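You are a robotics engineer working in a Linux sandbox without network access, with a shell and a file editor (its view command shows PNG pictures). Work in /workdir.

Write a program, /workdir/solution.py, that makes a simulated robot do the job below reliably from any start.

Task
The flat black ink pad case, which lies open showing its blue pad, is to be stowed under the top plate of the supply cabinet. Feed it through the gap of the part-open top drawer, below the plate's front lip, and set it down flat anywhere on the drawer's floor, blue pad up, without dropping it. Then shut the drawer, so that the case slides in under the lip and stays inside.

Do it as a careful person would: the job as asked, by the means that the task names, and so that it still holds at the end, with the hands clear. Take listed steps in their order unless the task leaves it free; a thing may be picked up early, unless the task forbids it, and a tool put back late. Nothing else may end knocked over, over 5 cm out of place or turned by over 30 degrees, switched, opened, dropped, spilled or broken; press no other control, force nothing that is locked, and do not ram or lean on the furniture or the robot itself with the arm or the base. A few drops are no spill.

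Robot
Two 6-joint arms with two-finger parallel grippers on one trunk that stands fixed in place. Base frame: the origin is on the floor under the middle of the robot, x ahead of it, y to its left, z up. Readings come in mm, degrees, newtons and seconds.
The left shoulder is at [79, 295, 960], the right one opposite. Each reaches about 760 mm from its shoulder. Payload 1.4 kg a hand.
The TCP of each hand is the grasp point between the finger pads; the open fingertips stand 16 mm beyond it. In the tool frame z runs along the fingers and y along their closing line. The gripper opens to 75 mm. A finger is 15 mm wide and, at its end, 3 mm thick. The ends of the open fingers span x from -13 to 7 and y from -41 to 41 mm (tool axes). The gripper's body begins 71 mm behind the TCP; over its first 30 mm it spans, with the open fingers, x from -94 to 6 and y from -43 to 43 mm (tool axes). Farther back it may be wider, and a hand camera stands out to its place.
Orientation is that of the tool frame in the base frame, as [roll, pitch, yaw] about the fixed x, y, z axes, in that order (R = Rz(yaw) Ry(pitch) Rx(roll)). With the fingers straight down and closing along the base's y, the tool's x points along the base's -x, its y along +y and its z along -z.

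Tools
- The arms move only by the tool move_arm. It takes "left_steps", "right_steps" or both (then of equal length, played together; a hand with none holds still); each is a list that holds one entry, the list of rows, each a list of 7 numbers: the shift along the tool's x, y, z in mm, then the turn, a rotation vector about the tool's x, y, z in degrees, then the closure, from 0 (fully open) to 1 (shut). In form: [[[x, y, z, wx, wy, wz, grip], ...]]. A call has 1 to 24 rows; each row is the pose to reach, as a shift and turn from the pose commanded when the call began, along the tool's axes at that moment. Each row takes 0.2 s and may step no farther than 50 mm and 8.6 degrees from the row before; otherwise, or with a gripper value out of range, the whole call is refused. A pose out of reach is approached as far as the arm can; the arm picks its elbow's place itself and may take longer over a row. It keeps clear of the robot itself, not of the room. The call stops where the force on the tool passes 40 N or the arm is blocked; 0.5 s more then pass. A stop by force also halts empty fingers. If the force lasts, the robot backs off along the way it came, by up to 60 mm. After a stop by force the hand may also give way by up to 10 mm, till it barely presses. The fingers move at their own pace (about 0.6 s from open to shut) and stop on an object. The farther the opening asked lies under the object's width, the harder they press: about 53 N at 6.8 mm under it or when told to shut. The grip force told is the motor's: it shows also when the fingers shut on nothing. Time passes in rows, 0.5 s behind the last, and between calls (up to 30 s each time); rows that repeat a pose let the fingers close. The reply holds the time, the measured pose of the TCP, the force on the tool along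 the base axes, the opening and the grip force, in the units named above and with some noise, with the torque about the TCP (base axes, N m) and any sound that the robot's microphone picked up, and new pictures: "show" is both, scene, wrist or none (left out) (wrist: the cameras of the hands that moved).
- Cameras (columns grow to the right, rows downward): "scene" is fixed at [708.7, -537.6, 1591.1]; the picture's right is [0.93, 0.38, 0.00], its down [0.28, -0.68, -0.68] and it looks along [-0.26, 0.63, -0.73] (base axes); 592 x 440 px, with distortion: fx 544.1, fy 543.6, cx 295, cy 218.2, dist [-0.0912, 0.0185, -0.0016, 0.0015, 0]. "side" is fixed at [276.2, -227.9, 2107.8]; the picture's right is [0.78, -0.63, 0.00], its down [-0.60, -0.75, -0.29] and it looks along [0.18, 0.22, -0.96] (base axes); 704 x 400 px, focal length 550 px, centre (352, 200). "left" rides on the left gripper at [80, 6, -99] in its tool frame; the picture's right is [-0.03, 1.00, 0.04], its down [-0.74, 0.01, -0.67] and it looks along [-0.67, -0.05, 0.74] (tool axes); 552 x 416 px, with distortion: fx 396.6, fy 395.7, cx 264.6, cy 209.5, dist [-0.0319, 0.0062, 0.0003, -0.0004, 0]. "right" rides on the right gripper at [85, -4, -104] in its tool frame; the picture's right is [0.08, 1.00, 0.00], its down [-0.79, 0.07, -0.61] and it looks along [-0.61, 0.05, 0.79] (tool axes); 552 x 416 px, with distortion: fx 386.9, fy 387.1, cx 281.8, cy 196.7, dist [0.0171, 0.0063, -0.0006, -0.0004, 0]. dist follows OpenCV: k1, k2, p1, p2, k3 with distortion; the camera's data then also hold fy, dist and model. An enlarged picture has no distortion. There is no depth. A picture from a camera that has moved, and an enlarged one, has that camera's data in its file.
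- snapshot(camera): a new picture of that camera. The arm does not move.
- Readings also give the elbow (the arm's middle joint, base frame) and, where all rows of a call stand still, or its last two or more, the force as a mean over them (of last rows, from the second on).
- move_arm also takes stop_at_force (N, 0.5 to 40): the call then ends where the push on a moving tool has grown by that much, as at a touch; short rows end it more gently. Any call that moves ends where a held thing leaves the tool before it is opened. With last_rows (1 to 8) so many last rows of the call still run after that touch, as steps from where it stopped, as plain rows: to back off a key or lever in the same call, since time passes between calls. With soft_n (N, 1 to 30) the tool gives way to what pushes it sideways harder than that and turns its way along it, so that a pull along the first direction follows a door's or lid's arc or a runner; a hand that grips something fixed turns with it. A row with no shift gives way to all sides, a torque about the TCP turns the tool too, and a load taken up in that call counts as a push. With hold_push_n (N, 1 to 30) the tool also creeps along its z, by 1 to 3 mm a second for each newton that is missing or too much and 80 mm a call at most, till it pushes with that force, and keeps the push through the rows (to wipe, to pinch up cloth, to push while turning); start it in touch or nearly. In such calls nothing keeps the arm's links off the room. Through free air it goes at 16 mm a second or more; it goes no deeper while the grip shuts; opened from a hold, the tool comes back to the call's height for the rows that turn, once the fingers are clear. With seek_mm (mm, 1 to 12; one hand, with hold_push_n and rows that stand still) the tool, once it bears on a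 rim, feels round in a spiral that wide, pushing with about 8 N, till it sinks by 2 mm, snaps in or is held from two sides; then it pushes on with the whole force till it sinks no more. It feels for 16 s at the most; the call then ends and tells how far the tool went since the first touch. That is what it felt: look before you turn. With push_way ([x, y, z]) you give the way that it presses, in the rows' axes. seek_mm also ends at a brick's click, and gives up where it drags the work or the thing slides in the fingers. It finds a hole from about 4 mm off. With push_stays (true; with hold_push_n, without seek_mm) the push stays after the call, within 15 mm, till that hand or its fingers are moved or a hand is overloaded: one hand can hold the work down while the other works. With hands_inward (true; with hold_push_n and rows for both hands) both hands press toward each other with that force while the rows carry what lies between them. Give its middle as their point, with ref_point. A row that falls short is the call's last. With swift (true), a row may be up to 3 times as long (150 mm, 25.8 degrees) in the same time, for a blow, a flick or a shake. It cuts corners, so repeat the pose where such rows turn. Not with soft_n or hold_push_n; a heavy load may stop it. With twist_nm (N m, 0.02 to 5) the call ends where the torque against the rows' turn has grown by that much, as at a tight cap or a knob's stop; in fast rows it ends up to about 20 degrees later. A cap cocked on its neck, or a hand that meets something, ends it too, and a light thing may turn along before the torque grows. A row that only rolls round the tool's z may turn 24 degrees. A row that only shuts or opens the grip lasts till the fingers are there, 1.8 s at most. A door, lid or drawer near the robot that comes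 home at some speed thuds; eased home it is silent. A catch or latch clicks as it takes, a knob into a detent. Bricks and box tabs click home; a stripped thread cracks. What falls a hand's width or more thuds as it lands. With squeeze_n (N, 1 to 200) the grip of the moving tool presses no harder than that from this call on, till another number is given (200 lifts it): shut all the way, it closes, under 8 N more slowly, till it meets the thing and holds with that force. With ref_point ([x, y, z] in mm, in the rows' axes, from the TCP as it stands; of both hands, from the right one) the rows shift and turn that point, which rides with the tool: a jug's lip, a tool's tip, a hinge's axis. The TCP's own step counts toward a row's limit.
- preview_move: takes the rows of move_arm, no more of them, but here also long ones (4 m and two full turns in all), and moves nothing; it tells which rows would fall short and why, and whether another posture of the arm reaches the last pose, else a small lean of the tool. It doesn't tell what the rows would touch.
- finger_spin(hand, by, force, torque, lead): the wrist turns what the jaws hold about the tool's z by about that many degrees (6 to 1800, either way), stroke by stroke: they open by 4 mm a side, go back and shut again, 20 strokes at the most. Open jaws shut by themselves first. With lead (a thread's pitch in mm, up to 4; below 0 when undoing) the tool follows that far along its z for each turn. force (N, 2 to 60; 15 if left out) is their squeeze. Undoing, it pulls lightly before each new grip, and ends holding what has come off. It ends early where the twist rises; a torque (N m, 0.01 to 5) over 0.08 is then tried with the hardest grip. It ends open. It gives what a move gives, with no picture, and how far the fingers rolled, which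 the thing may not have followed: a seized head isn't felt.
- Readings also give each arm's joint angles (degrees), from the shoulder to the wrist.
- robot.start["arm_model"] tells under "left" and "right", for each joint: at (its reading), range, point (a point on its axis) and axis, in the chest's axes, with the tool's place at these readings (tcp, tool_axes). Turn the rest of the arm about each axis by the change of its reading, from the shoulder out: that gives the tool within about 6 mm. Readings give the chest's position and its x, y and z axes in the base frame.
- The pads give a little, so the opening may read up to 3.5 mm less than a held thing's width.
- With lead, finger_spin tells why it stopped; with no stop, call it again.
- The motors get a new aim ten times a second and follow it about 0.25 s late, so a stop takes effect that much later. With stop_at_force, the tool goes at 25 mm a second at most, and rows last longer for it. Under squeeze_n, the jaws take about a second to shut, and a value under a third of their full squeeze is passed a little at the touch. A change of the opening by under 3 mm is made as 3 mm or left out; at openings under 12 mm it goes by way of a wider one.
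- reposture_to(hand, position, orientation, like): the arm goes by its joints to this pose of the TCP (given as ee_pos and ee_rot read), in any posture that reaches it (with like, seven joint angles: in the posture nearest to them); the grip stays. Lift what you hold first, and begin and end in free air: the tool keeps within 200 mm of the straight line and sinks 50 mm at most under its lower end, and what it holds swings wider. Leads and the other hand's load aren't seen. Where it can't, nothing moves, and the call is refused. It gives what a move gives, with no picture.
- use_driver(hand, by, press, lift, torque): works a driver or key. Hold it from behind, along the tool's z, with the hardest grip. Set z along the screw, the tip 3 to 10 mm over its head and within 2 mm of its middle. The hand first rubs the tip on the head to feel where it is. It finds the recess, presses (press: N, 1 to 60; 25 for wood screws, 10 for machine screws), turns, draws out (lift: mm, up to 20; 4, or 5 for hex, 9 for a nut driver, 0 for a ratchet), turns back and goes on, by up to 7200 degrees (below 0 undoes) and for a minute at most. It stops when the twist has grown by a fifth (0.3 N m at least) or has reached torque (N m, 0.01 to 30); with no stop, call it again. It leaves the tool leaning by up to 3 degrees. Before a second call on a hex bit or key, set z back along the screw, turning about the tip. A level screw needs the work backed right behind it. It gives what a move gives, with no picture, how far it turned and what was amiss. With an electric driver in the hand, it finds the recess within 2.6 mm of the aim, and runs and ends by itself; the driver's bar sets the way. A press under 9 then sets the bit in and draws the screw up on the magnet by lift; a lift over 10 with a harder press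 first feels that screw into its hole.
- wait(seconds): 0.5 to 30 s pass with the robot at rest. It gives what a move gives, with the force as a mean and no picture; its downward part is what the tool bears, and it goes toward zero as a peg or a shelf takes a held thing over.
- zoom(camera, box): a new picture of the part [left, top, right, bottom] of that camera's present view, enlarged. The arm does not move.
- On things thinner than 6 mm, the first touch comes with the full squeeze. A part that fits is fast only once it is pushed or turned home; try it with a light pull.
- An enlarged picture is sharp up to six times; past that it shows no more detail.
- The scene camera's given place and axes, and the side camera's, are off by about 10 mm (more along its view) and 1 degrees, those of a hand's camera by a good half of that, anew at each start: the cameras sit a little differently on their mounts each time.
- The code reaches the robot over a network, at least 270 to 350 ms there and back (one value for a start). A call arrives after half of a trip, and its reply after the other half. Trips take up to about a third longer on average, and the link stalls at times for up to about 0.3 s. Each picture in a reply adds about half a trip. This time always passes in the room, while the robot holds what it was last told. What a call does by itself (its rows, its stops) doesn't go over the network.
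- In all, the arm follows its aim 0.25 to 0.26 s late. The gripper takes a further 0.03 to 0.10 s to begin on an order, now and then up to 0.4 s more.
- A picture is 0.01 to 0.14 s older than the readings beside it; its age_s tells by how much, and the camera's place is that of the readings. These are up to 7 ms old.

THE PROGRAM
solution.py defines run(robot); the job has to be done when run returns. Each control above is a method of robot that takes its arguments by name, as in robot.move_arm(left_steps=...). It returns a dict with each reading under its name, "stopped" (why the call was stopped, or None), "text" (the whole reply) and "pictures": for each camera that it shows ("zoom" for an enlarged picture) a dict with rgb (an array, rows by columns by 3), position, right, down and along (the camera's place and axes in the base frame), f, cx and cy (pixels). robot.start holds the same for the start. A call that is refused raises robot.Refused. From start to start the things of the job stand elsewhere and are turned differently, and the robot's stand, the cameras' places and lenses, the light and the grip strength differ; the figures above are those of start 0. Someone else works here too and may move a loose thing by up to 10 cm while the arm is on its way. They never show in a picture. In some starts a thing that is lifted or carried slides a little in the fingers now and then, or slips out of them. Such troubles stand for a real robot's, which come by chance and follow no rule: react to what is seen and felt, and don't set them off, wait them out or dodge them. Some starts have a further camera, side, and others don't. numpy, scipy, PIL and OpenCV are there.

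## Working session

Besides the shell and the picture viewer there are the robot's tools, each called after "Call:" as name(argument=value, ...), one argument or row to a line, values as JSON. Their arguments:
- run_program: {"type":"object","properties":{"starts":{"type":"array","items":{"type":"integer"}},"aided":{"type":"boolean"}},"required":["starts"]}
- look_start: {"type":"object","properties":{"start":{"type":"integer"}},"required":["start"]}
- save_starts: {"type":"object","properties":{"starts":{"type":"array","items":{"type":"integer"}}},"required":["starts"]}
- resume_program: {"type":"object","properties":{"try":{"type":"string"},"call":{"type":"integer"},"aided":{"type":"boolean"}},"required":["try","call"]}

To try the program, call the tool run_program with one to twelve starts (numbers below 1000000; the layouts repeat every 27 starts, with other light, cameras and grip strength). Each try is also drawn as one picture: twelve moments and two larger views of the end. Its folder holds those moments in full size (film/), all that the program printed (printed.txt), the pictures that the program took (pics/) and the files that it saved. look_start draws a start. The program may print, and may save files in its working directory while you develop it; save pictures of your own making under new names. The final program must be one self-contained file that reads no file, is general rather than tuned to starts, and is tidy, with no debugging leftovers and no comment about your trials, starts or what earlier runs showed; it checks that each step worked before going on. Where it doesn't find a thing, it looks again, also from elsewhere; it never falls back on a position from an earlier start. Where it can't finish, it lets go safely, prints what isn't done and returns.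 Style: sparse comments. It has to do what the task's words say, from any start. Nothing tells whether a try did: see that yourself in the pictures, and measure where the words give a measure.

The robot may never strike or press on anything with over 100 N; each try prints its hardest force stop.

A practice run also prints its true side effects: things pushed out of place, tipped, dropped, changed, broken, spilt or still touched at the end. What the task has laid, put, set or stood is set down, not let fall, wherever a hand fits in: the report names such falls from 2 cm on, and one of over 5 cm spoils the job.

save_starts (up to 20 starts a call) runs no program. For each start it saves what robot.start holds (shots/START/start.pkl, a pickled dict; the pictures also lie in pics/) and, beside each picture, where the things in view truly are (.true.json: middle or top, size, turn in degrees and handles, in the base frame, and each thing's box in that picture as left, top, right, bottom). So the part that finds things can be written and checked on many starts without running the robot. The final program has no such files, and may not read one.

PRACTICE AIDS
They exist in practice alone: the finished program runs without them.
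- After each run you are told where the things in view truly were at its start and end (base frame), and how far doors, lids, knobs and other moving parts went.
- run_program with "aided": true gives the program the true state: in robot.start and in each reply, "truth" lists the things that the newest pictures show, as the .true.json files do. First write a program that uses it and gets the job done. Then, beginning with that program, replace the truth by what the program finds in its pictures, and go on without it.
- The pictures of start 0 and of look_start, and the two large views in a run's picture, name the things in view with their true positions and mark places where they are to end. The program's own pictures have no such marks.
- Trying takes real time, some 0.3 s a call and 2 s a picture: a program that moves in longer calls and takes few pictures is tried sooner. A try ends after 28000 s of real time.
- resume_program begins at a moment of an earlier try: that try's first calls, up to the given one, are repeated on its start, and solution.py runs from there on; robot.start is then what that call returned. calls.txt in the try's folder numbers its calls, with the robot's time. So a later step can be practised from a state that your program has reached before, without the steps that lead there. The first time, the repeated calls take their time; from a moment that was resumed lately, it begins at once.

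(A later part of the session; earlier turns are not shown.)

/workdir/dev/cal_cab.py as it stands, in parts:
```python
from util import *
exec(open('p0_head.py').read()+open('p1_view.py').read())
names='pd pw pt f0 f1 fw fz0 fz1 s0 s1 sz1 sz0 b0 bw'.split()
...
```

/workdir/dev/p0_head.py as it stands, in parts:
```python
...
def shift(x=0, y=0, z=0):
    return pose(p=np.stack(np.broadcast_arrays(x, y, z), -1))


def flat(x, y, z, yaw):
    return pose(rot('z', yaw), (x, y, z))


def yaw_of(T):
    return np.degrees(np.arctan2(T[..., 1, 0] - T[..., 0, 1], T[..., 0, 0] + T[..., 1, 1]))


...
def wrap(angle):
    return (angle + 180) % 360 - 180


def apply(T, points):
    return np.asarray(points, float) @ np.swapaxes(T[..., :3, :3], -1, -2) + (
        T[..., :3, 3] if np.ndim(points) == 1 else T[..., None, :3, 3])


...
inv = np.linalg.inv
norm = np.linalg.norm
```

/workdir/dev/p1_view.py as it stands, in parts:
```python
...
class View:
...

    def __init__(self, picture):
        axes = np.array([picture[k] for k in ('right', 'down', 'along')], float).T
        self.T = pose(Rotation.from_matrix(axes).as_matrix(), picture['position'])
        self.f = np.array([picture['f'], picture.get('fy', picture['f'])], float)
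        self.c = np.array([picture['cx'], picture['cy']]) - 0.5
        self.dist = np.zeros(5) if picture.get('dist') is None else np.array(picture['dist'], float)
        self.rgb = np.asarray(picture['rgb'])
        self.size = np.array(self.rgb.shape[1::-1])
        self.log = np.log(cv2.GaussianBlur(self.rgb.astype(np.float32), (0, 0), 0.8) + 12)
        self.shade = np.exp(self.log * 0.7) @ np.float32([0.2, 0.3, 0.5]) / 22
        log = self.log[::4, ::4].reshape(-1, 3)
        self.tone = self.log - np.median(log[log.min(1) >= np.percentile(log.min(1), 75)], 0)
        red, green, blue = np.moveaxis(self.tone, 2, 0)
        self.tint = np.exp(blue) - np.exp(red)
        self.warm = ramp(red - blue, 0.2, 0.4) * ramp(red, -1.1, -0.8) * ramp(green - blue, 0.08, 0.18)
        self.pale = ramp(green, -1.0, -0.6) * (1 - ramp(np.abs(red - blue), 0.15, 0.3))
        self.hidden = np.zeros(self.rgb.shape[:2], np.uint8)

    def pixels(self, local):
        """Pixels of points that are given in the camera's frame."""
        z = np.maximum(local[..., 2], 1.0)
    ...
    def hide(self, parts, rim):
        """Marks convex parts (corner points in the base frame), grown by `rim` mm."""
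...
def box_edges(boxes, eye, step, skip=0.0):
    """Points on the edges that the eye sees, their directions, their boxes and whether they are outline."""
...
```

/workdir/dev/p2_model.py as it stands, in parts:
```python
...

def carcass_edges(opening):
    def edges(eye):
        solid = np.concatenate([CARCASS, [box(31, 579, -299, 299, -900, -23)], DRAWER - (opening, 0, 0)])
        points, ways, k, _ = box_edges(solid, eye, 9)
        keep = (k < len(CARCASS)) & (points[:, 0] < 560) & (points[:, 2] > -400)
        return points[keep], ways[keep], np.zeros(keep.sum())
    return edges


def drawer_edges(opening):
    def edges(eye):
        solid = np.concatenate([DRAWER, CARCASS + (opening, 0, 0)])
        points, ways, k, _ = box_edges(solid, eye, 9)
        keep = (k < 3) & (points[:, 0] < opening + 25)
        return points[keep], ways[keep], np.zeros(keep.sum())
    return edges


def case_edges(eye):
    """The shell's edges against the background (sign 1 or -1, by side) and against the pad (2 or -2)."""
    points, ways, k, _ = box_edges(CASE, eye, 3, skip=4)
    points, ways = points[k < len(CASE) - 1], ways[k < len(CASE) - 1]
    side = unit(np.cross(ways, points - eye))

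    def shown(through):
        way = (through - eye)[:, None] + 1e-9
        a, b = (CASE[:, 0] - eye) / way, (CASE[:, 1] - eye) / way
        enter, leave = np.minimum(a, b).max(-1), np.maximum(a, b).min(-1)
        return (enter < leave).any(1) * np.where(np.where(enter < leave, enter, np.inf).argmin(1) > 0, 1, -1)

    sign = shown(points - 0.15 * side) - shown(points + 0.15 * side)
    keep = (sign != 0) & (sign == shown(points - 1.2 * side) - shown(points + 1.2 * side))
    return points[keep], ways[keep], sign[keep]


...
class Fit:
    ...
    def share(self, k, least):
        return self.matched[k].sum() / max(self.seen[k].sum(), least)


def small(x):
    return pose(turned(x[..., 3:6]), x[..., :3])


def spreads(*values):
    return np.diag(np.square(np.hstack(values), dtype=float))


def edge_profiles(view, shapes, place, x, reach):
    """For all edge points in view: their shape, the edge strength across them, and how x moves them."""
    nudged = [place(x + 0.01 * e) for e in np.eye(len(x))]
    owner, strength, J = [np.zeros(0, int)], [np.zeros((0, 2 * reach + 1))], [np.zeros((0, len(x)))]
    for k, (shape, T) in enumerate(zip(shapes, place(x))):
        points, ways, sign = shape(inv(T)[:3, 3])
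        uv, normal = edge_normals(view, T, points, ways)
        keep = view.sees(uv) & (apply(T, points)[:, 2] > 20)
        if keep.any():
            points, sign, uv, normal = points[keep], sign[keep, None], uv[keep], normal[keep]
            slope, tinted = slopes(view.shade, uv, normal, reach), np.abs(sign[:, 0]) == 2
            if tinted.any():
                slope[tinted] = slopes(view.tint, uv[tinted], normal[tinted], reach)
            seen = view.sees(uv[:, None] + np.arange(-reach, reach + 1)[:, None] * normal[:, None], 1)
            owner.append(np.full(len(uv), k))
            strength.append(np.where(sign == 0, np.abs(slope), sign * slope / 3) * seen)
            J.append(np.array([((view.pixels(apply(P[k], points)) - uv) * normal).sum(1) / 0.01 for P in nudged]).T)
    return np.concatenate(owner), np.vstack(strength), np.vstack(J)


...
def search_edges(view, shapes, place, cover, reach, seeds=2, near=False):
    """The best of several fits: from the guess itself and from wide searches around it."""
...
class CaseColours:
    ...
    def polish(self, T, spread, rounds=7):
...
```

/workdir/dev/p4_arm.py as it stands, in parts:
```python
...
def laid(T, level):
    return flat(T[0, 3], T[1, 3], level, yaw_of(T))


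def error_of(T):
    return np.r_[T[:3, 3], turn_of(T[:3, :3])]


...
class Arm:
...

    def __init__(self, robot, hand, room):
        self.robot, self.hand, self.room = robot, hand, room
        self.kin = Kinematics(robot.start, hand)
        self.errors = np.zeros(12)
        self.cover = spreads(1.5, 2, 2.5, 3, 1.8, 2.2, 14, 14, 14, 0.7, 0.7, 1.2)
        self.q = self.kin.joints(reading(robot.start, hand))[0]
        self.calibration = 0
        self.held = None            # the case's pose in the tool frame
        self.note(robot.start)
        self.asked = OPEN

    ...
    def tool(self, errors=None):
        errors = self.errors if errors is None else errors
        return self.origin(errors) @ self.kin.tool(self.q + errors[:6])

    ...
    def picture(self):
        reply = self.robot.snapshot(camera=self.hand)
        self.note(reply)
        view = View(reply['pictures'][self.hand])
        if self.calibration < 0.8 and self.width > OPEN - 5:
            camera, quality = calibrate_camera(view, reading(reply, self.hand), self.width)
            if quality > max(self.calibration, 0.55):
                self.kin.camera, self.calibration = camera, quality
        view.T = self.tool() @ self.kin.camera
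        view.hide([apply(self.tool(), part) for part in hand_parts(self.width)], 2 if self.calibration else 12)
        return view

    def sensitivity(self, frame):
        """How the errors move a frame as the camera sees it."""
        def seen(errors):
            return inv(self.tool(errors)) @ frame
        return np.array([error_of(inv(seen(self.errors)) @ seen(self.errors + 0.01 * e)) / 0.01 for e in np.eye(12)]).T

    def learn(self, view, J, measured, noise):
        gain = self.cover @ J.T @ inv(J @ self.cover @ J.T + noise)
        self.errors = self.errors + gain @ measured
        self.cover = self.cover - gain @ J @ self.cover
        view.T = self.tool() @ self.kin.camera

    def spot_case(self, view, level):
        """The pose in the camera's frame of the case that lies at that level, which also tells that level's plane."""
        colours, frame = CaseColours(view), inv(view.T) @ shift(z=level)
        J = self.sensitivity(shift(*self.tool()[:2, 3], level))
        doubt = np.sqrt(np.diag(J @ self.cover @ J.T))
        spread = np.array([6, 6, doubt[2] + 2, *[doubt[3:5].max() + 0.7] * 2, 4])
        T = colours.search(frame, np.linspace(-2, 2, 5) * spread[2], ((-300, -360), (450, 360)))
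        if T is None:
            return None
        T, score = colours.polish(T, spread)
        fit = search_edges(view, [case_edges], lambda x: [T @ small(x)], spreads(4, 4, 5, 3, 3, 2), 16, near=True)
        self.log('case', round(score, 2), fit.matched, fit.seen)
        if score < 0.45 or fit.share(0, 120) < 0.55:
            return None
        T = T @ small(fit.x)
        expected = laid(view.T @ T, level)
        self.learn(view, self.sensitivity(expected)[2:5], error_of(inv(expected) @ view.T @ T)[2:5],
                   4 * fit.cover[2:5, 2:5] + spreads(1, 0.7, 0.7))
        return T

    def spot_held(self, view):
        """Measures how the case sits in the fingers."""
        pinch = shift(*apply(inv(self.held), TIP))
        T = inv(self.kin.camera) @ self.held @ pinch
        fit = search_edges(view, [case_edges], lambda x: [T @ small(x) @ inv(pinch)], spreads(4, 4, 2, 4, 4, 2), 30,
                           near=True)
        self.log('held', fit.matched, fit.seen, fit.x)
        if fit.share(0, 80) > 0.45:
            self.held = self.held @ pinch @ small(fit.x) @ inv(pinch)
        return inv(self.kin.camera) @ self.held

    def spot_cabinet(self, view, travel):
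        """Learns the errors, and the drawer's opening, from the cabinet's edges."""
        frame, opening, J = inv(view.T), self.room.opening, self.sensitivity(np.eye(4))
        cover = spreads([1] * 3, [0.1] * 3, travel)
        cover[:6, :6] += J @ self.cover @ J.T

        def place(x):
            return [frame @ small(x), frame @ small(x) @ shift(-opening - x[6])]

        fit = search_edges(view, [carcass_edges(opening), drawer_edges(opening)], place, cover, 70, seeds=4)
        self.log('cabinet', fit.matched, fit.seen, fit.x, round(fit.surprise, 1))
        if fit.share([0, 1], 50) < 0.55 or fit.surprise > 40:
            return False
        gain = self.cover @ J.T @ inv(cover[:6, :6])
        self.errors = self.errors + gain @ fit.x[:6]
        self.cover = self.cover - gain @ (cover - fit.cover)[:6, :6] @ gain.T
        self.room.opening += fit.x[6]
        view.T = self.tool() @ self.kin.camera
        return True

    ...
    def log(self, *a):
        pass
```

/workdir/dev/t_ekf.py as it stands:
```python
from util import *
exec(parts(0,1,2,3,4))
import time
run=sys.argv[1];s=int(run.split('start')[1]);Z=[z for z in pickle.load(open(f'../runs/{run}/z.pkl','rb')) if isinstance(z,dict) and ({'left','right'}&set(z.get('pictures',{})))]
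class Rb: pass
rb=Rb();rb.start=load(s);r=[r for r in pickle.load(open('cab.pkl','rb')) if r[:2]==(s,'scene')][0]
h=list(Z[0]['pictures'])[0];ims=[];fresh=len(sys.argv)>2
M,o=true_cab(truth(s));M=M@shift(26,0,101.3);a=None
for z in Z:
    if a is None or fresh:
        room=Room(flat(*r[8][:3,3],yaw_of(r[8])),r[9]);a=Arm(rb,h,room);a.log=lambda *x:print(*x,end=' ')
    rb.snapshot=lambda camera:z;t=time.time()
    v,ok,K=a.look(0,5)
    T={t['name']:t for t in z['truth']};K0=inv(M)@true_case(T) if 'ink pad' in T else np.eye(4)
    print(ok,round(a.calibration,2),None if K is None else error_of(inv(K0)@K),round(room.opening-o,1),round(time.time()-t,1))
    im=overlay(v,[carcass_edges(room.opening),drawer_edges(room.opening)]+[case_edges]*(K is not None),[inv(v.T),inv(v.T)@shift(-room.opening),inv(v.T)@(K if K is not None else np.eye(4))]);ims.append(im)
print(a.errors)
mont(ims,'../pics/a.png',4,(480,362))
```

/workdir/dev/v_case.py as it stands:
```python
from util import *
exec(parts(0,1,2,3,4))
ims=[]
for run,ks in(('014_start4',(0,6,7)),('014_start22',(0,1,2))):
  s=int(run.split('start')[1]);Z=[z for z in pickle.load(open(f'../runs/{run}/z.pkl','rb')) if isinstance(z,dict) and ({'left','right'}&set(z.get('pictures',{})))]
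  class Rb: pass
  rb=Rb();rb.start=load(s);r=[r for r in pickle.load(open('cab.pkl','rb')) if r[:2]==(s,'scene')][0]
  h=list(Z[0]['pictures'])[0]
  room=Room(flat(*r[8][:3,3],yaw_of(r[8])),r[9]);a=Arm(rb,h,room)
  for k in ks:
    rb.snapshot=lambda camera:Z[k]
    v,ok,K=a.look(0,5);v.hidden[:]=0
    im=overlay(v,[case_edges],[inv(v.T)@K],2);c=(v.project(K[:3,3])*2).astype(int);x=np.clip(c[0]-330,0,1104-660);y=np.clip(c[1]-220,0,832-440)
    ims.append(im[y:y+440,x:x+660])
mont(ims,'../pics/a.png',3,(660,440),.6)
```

View /workdir/pics/a.png

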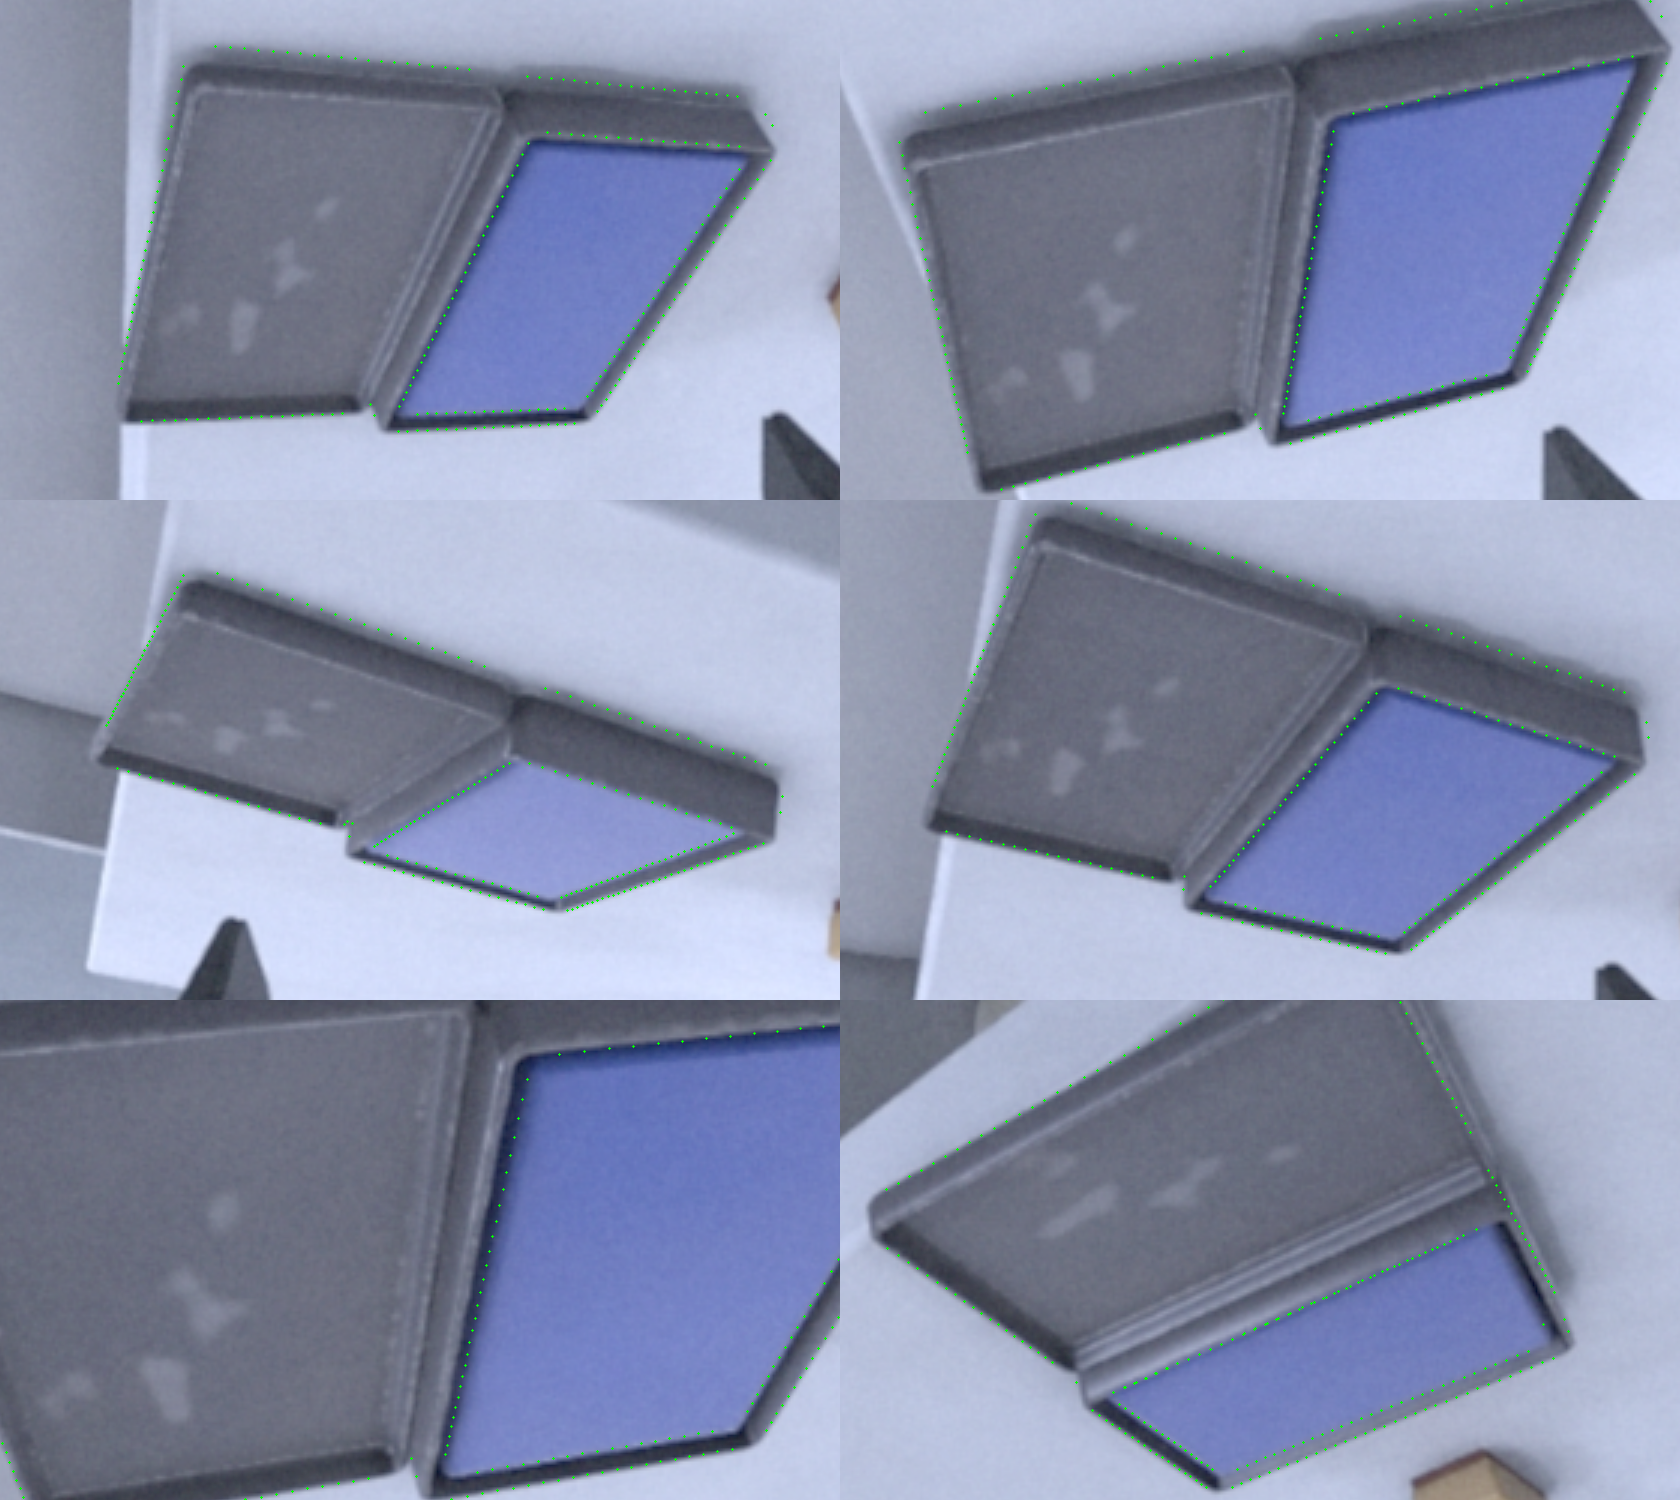

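```bash
cd /workdir/dev && python3 - <<'EOF'
s=open('p1_view.py').read()
s=s.replace("""    def __init__(self, picture):
""","""    def __init__(self, picture, spacing=1):
        self.spacing = spacing      # the least pixels between edge samples
""")
open('p1_view.py','w').write(s)
s=open('p2_model.py').read()
s=s.replace("def carcass_edges(opening):","def carcass_edges(opening, step=9):").replace("def drawer_edges(opening):","def drawer_edges(opening, step=9):").replace("box_edges(solid, eye, 9)","box_edges(solid, eye, step)")
s=s.replace("""shown(points + 1.2 * side))
""","""shown(points + 1.2 * side))
    keep &= (points[:, 2] > 1) | (np.arange(len(points)) % 5 == 0)      # shadows blur the lower edges
""")
s=s.replace("""(apply(T, points)[:, 2] > 20)
""","""(apply(T, points)[:, 2] > 20)
        keep[1:] &= np.diff(np.cumsum(np.minimum(norm(np.diff(uv, axis=0), axis=1) / view.spacing, 1)) // 1,
                            prepend=0) > 0
""")
open('p2_model.py','w').write(s)
s=open('p4_arm.py').read()
s=s.replace("""        view.T = self.tool() @ self.kin.camera
        view.hide(""","""        view.T, view.spacing = self.tool() @ self.kin.camera, 6
        view.hide(""")
old=s[s.index("        T, score = colours.polish(T, spread)"):s.index("    def spot_held")]
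new='''        known, options = self.room.case, []
        for guess in (T, T @ flat(0, -73.5, 0, 180)):
            rough, score = colours.polish(guess, spread)
            fit = search_edges(view, [case_edges], lambda x: [rough @ small(x)], spreads(4, 4, 5, 3, 3, 2), 16, near=True)
            usual = known is not None and abs(wrap(yaw_of(view.T @ rough) - yaw_of(known))) < 90
            options.append((fit.merit + 15 * score + 15 * usual, rough @ small(fit.x), score, fit))
        _, T, score, fit = max(options, key=lambda option: option[0])
        self.log('case', round(score, 2), fit.matched, fit.seen, [round(o[0]) for o in options])
        if score < 0.3 or fit.share(0, 70) < 0.55:
            return None
        expected = laid(view.T @ T, level)
        self.learn(view, self.sensitivity(expected)[2:5], error_of(inv(expected) @ view.T @ T)[2:5],
                   4 * fit.cover[2:5, 2:5] + spreads(1.5, 1, 1))
        return T

'''
s=s.replace(old,new)
old=s[s.index("        cover = spreads([1] * 3, [0.1] * 3, travel)"):s.index("        self.room.opening += fit.x[6]")]
new='''        shapes, options = [carcass_edges(opening, 3), drawer_edges(opening, 3)], []

        def place(x):
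            return [frame @ small(x), frame @ small(x) @ shift(-opening - x[6])]

        for doubt, price in ((self.cover, 0), (self.cover + 0.5 * self.PRIOR, 15)):
            cover = spreads([0.5] * 3, [0.1] * 3, travel)
            cover[:6, :6] += J @ doubt @ J.T
            fit = search_edges(view, shapes, place, cover, 70, seeds=3)
            options.append((fit.merit - price, fit, doubt, cover))
        _, fit, doubt, cover = max(options, key=lambda option: option[0])
        self.log('cabinet', fit.matched, fit.seen, fit.x, round(fit.surprise, 1), 'RESET' * (doubt is not self.cover))
        if fit.share([0, 1], 50) < 0.6 or fit.surprise > 40:
            return False
        gain = doubt @ J.T @ inv(cover[:6, :6])
        self.errors = self.errors + gain @ fit.x[:6]
        self.cover = doubt - gain @ (cover - fit.cover)[:6, :6] @ gain.T
'''
s=s.replace(old,new)
s=s.replace("""        self.cover = spreads(1.5, 2, 2.5, 3, 1.8, 2.2, 14, 14, 14, 0.7, 0.7, 1.2)
""","""        self.cover = self.PRIOR
""").replace('''    """

    def __init__(self, robot, hand, room):''','''    """

    PRIOR = spreads(1.5, 2, 2.5, 3, 1.8, 2.2, 14, 14, 14, 0.7, 0.7, 1.2)

    def __init__(self, robot, hand, room):''')
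open('p4_arm.py','w').write(s)
s=open('p1_view.py').read()
s=s.replace("""picture, spacing=1):
        self.spacing = spacing      # the least pixels between edge samples
""","""picture):
""").replace("""np.uint8)

    def pixels""","""np.uint8)
        self.spacing = 1        # the least pixels between edge samples

    def pixels""")
open('p1_view.py','w').write(s)
EOF
python3 t_ekf.py 014_start16 f | sed 's/cabinet//' | cut -c1-150 & python3 t_ekf.py 014_start8 f > /tmp/o; wait; echo; sed 's/cabinet//' /tmp/o | cut -c1-150
```

```text
case 1.14 [111] [118] [91, 84]  [49  0] [49  0] [-0.3 -1.  -0.5 -0.1 -0.4  0.7  0. ] 0.1  True 0.94 [24.7  7.5  0.3  0.   0.4  0.9] 1.0 2.1
case 1.56 [85] [95] [80, 62]  [125   0] [125   2] [29.4  8.2 -0.7  0.  -0.3  0.1 -0. ] 3.0  True 1.0 [-2.7 -2.3  0.2 -0.2  0.5  0.7] 1.0 2.3
case 1.69 [108] [121] [96, 84]  [76 25] [78 25] [32.2 -3.6 -2.5 -0.  -0.7  1.3 -0. ] 4.5  True 1.0 [-1.4  4.6  0.9  0.1  0.9  1.4] 1.0 2.9
case 1.64 [117] [123] [103, 86]  [36  0] [38  0] [-1.1 -1.6 -2.4 -0.1 -0.7  1.1  0. ] 0.5  True 0.83 [27.   7.2  1.  -0.1  0.9  1.4] 1.0 2.4
case 1.38 [112] [119] [84, 94]  [26  0] [27  0] [-0.7  0.5 -1.1  0.  -0.3  0.7  0. ] 0.2  False 0.96 [25.3  9.9  0.3  0.   0.   1.5] 1.0 2.2
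case 1.62 [101] [106] [63, 93]  [21  0] [21  0] [-1.4  6.1 -0.4  0.4 -0.1  0.5  0. ] 0.2  False 0.96 [26.8 13.3  0.3  0.  -0.   1.2] 1.0 2.0
case 1.57 [117] [125] [102, 91]  [82 16] [82 16] [32.3 -0.7 -0.7  0.1 -0.1  1.1  0. ] 4.2  True 1.0 [-5.6  0.9  0.7 -0.1  0.1  0.4] 1.0 2.4
case 1.13 [12] [110] [-4, -8]  [72 38] [72 38] [30.1  5.6 -4.3  1.6 -0.6  0.8  1.4] 3.4  True 1.0 None 2.4 2.0
case 1.7 [108] [124] [96, 88]  [75 22] [115  22] [29.3 -2.7 -2.3 -0.1 -0.7  0.8 -0. ] 3.4  True 1.0 [0.3 5.7 0.7 0.1 0.8 1.9] 1.0 2.2
case 1.08 [77] [105] [55, 60]  [20  0] [20  0] [ 1.2  0.3 -3.4  0.  -1.1  1.2  0. ] 0.5  False 1.0 [  41.7  -65.     1.8   -6.6    1.9 -175.3] 1.0 1.9
case 1.65 [118] [136] [102, 92]  [105  11] [106  12] [27.8 -1.6  0.8 -0.3 -0.   1.  -0. ] 3.8  True 1.0 [-1.   3.6 -0.5  0.4 -0.   0.5] 1.0 2.3
case 1.65 [120] [127] [106, 86]  [32  0] [32  0] [-0.9 -1.2 -1.1 -0.1 -0.3  0.6  0. ] 0.2  True 1.0 [29.4  8.1  0.6  0.   0.4  0.9] 1.0 2.2
case 1.58 [120] [128] [104, 95]  [86 65] [86 66] [23.5 -4.5 -0.5  0.3  0.3  0.   1.5] 2.5  True 1.0 [-2.4  8.9  1.3 -0.1 -0.4  0.7] 2.4 2.5
case 1.39 [125] [125] [105, 90]  [64 51] [64 53] [23.8 -0.1 -0.5  0.4  0.1  0.7  1.6] 2.6  True 0.93 [-2.   4.3  0.8 -0.3 -0.3  0.6] 2.5 1.9
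case 1.18 [83] [132] [28, 51]  [68  0] [77 18] [38.2  3.1 -7.6 -0.2  2.7  2.6  0. ] 10.4 RESET True 1.0 [ 14.8  30.8  25.3   1.2  -3.4 -91.5] 1.0 2.2
case 1.61 [107] [112] [94, 71]  [63  1] [71  1] [21.9 -1.4 -1.2 -0.1 -0.4  1.1 -0. ] 2.2  True 0.93 [4.  3.7 0.4 0.  0.6 1.7] 1.0 2.2
[  0.7  -0.1   0.4   0.5   0.3   1.1 -15.9   0.7  -0.4  -0.   -0.2  -0.6]

case 1.11 [100] [126] [77, 41]  [174   8] [179   9] [15.   0.4 -1.6 -0.   0.2  0.7 -0. ] 0.9  True 1.0 [ 2.   6.4  2.8  0.4  0.2 -0.3] 2.0 3.0
case 1.39 [102] [127] [84, 48]  [140   0] [143   0] [12.3  1.  -2.2 -0.   0.2  0.8  0. ] 1.3  True 1.0 [ 2.4  8.5  3.3  0.2  0.1 -0. ] 2.0 2.2
case 1.56 [89] [122] [76, 55]  [56 54] [57 59] [14.3 -8.3  3.3 -1.2  1.6  1.3 -3.9] 3.4  True 0.99 [ 8.8 16.3  5.5 -1.6 -2.8  2.8] -2.0 2.6
case 1.7 [98] [147] [79, 47]  [66 76] [66 76] [16.7 -6.1  1.6 -1.1  0.9  0.8 -4.1] 2.9  True 0.97 [ 9.4 13.5  6.1 -0.6 -2.4  1.4] -2.2 2.2
case 0.69 [65] [162] [17, -19]  [81 64] [113  65] [10.7 -6.7 29.6 -2.   0.4  0.9 -1.4] 1.5  True 0.96 None 0.6 2.5
case 1.65 [125] [172] [98, 64]  [ 65 102] [ 65 105] [13.9 -4.2  1.2 -1.3  1.1  0.8 -3.4] 3.7  True 0.94 [10.2 14.3  6.4 -0.8 -2.3  2.5] -1.4 2.4
case 1.53 [107] [124] [93, 52]  [93 87] [93 88] [10.5  2.6  0.5 -0.6  0.5  0.8 -1. ] 1.2  True 0.91 [ 4.4 10.6  2.9  0.2 -0.8 -0. ] 1.0 2.9
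case 1.61 [76] [109] [67, 56]  [161  57] [179  59] [16.8  7.2  0.  -0.3  0.2  0.1 -3.1] 1.6  True 0.99 [ 9.  12.   2.4  0.3 -0.8  0.2] -1.1 2.5
case 1.18 [87] [123] [67, 50]  [44 43] [51 49] [12.   3.4 -1.4  0.3  1.   0.8 -3.1] 1.7  True 1.0 [ 8.9 20.8  3.  -0.3  0.   1. ] -1.1 2.4
case 1.68 [77] [120] [65, 52]  [68 77] [70 80] [17.8 -4.2  0.5 -0.8  0.3  0.6 -3.4] 1.7  True 0.98 [ 8.3  9.2  5.3  0.5 -1.9 -0.5] -1.4 2.3
case 1.68 [83] [115] [74, 43]  [83 97] [86 98] [16.5 -0.8 -1.6 -0.6  0.7  0.3 -2.7] 3.1  True 0.99 [11.1 10.1  6.3 -0.1 -1.4  0.6] -0.8 2.6
case 1.23 [106] [158] [74, 54]  [58 49] [58 49] [ 20.2   7.9 -10.8   1.6  -1.6   0.   -3.4] 3.6  True 0.94 [16.5  8.1  6.4  3.9  5.  -6. ] -1.4 2.5
case 1.62 [139] [179] [104, 49]  [42 65] [42 66] [17.6 -2.6  1.3 -0.5  0.   0.8 -0.5] 0.8  True 1.0 [ 0.4  4.8  1.2  0.4 -0.7  0.1] 1.4 3.0
case 1.68 [99] [138] [82, 54]  [ 55 118] [ 55 119] [17.2 -6.6 -0.7 -0.8  0.8  0.5 -2.5] 2.5  True 0.95 [ 9.2  9.7  7.1 -0.4 -2.   1. ] -0.5 2.5
case 0.74 [37] [82] [23, 23]  [127   0] [142   0] [ 15.5 -10.   27.3  -3.1  -0.4   0.6   0. ] 0.9  True 1.0 None 2.0 1.9
case 0.87 [68] [117] [27, 37]  [52 90] [97 92] [ 0.8 21.4 52.   1.3 -0.6  4.2  4. ] 15.3 RESET True 0.93 [-118.7  -55.9  -56.7    4.3    5.2   88.5] 6
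[-0.7  0.6  0.5  1.5 -0.7  2.1 11.1 -4.8  6.   0.4  0.1 -1.2]
```

```bash
cd /workdir/dev && sed -i "s/for run,ks in((.*$/for run,ks in eval(sys.argv[1]):/; s/^    rb.snapshot=lambda camera:Z\[k\]/    rb.snapshot=lambda camera:Z[k];a=Arm(rb,h,room)/" v_case.py && python3 v_case.py "(('014_start8',(2,3,4,5,11,15)),('014_start16',(7,9,14)))"
```

```text
Traceback (most recent call last):
  File "/workdir/dev/v_case.py", line 13, in <module>
    im=overlay(v,[case_edges],[inv(v.T)@K],2);c=(v.project(K[:3,3])*2).astype(int);x=np.clip(c[0]-330,0,1104-660);y=np.clip(c[1]-220,0,832-440)
                               ~~~~~~~~^~
ValueError: matmul: Input operand 1 does not have enough dimensions (has 0, gufunc core with signature (n?,k),(k,m?)->(n?,m?) requires 1)
```

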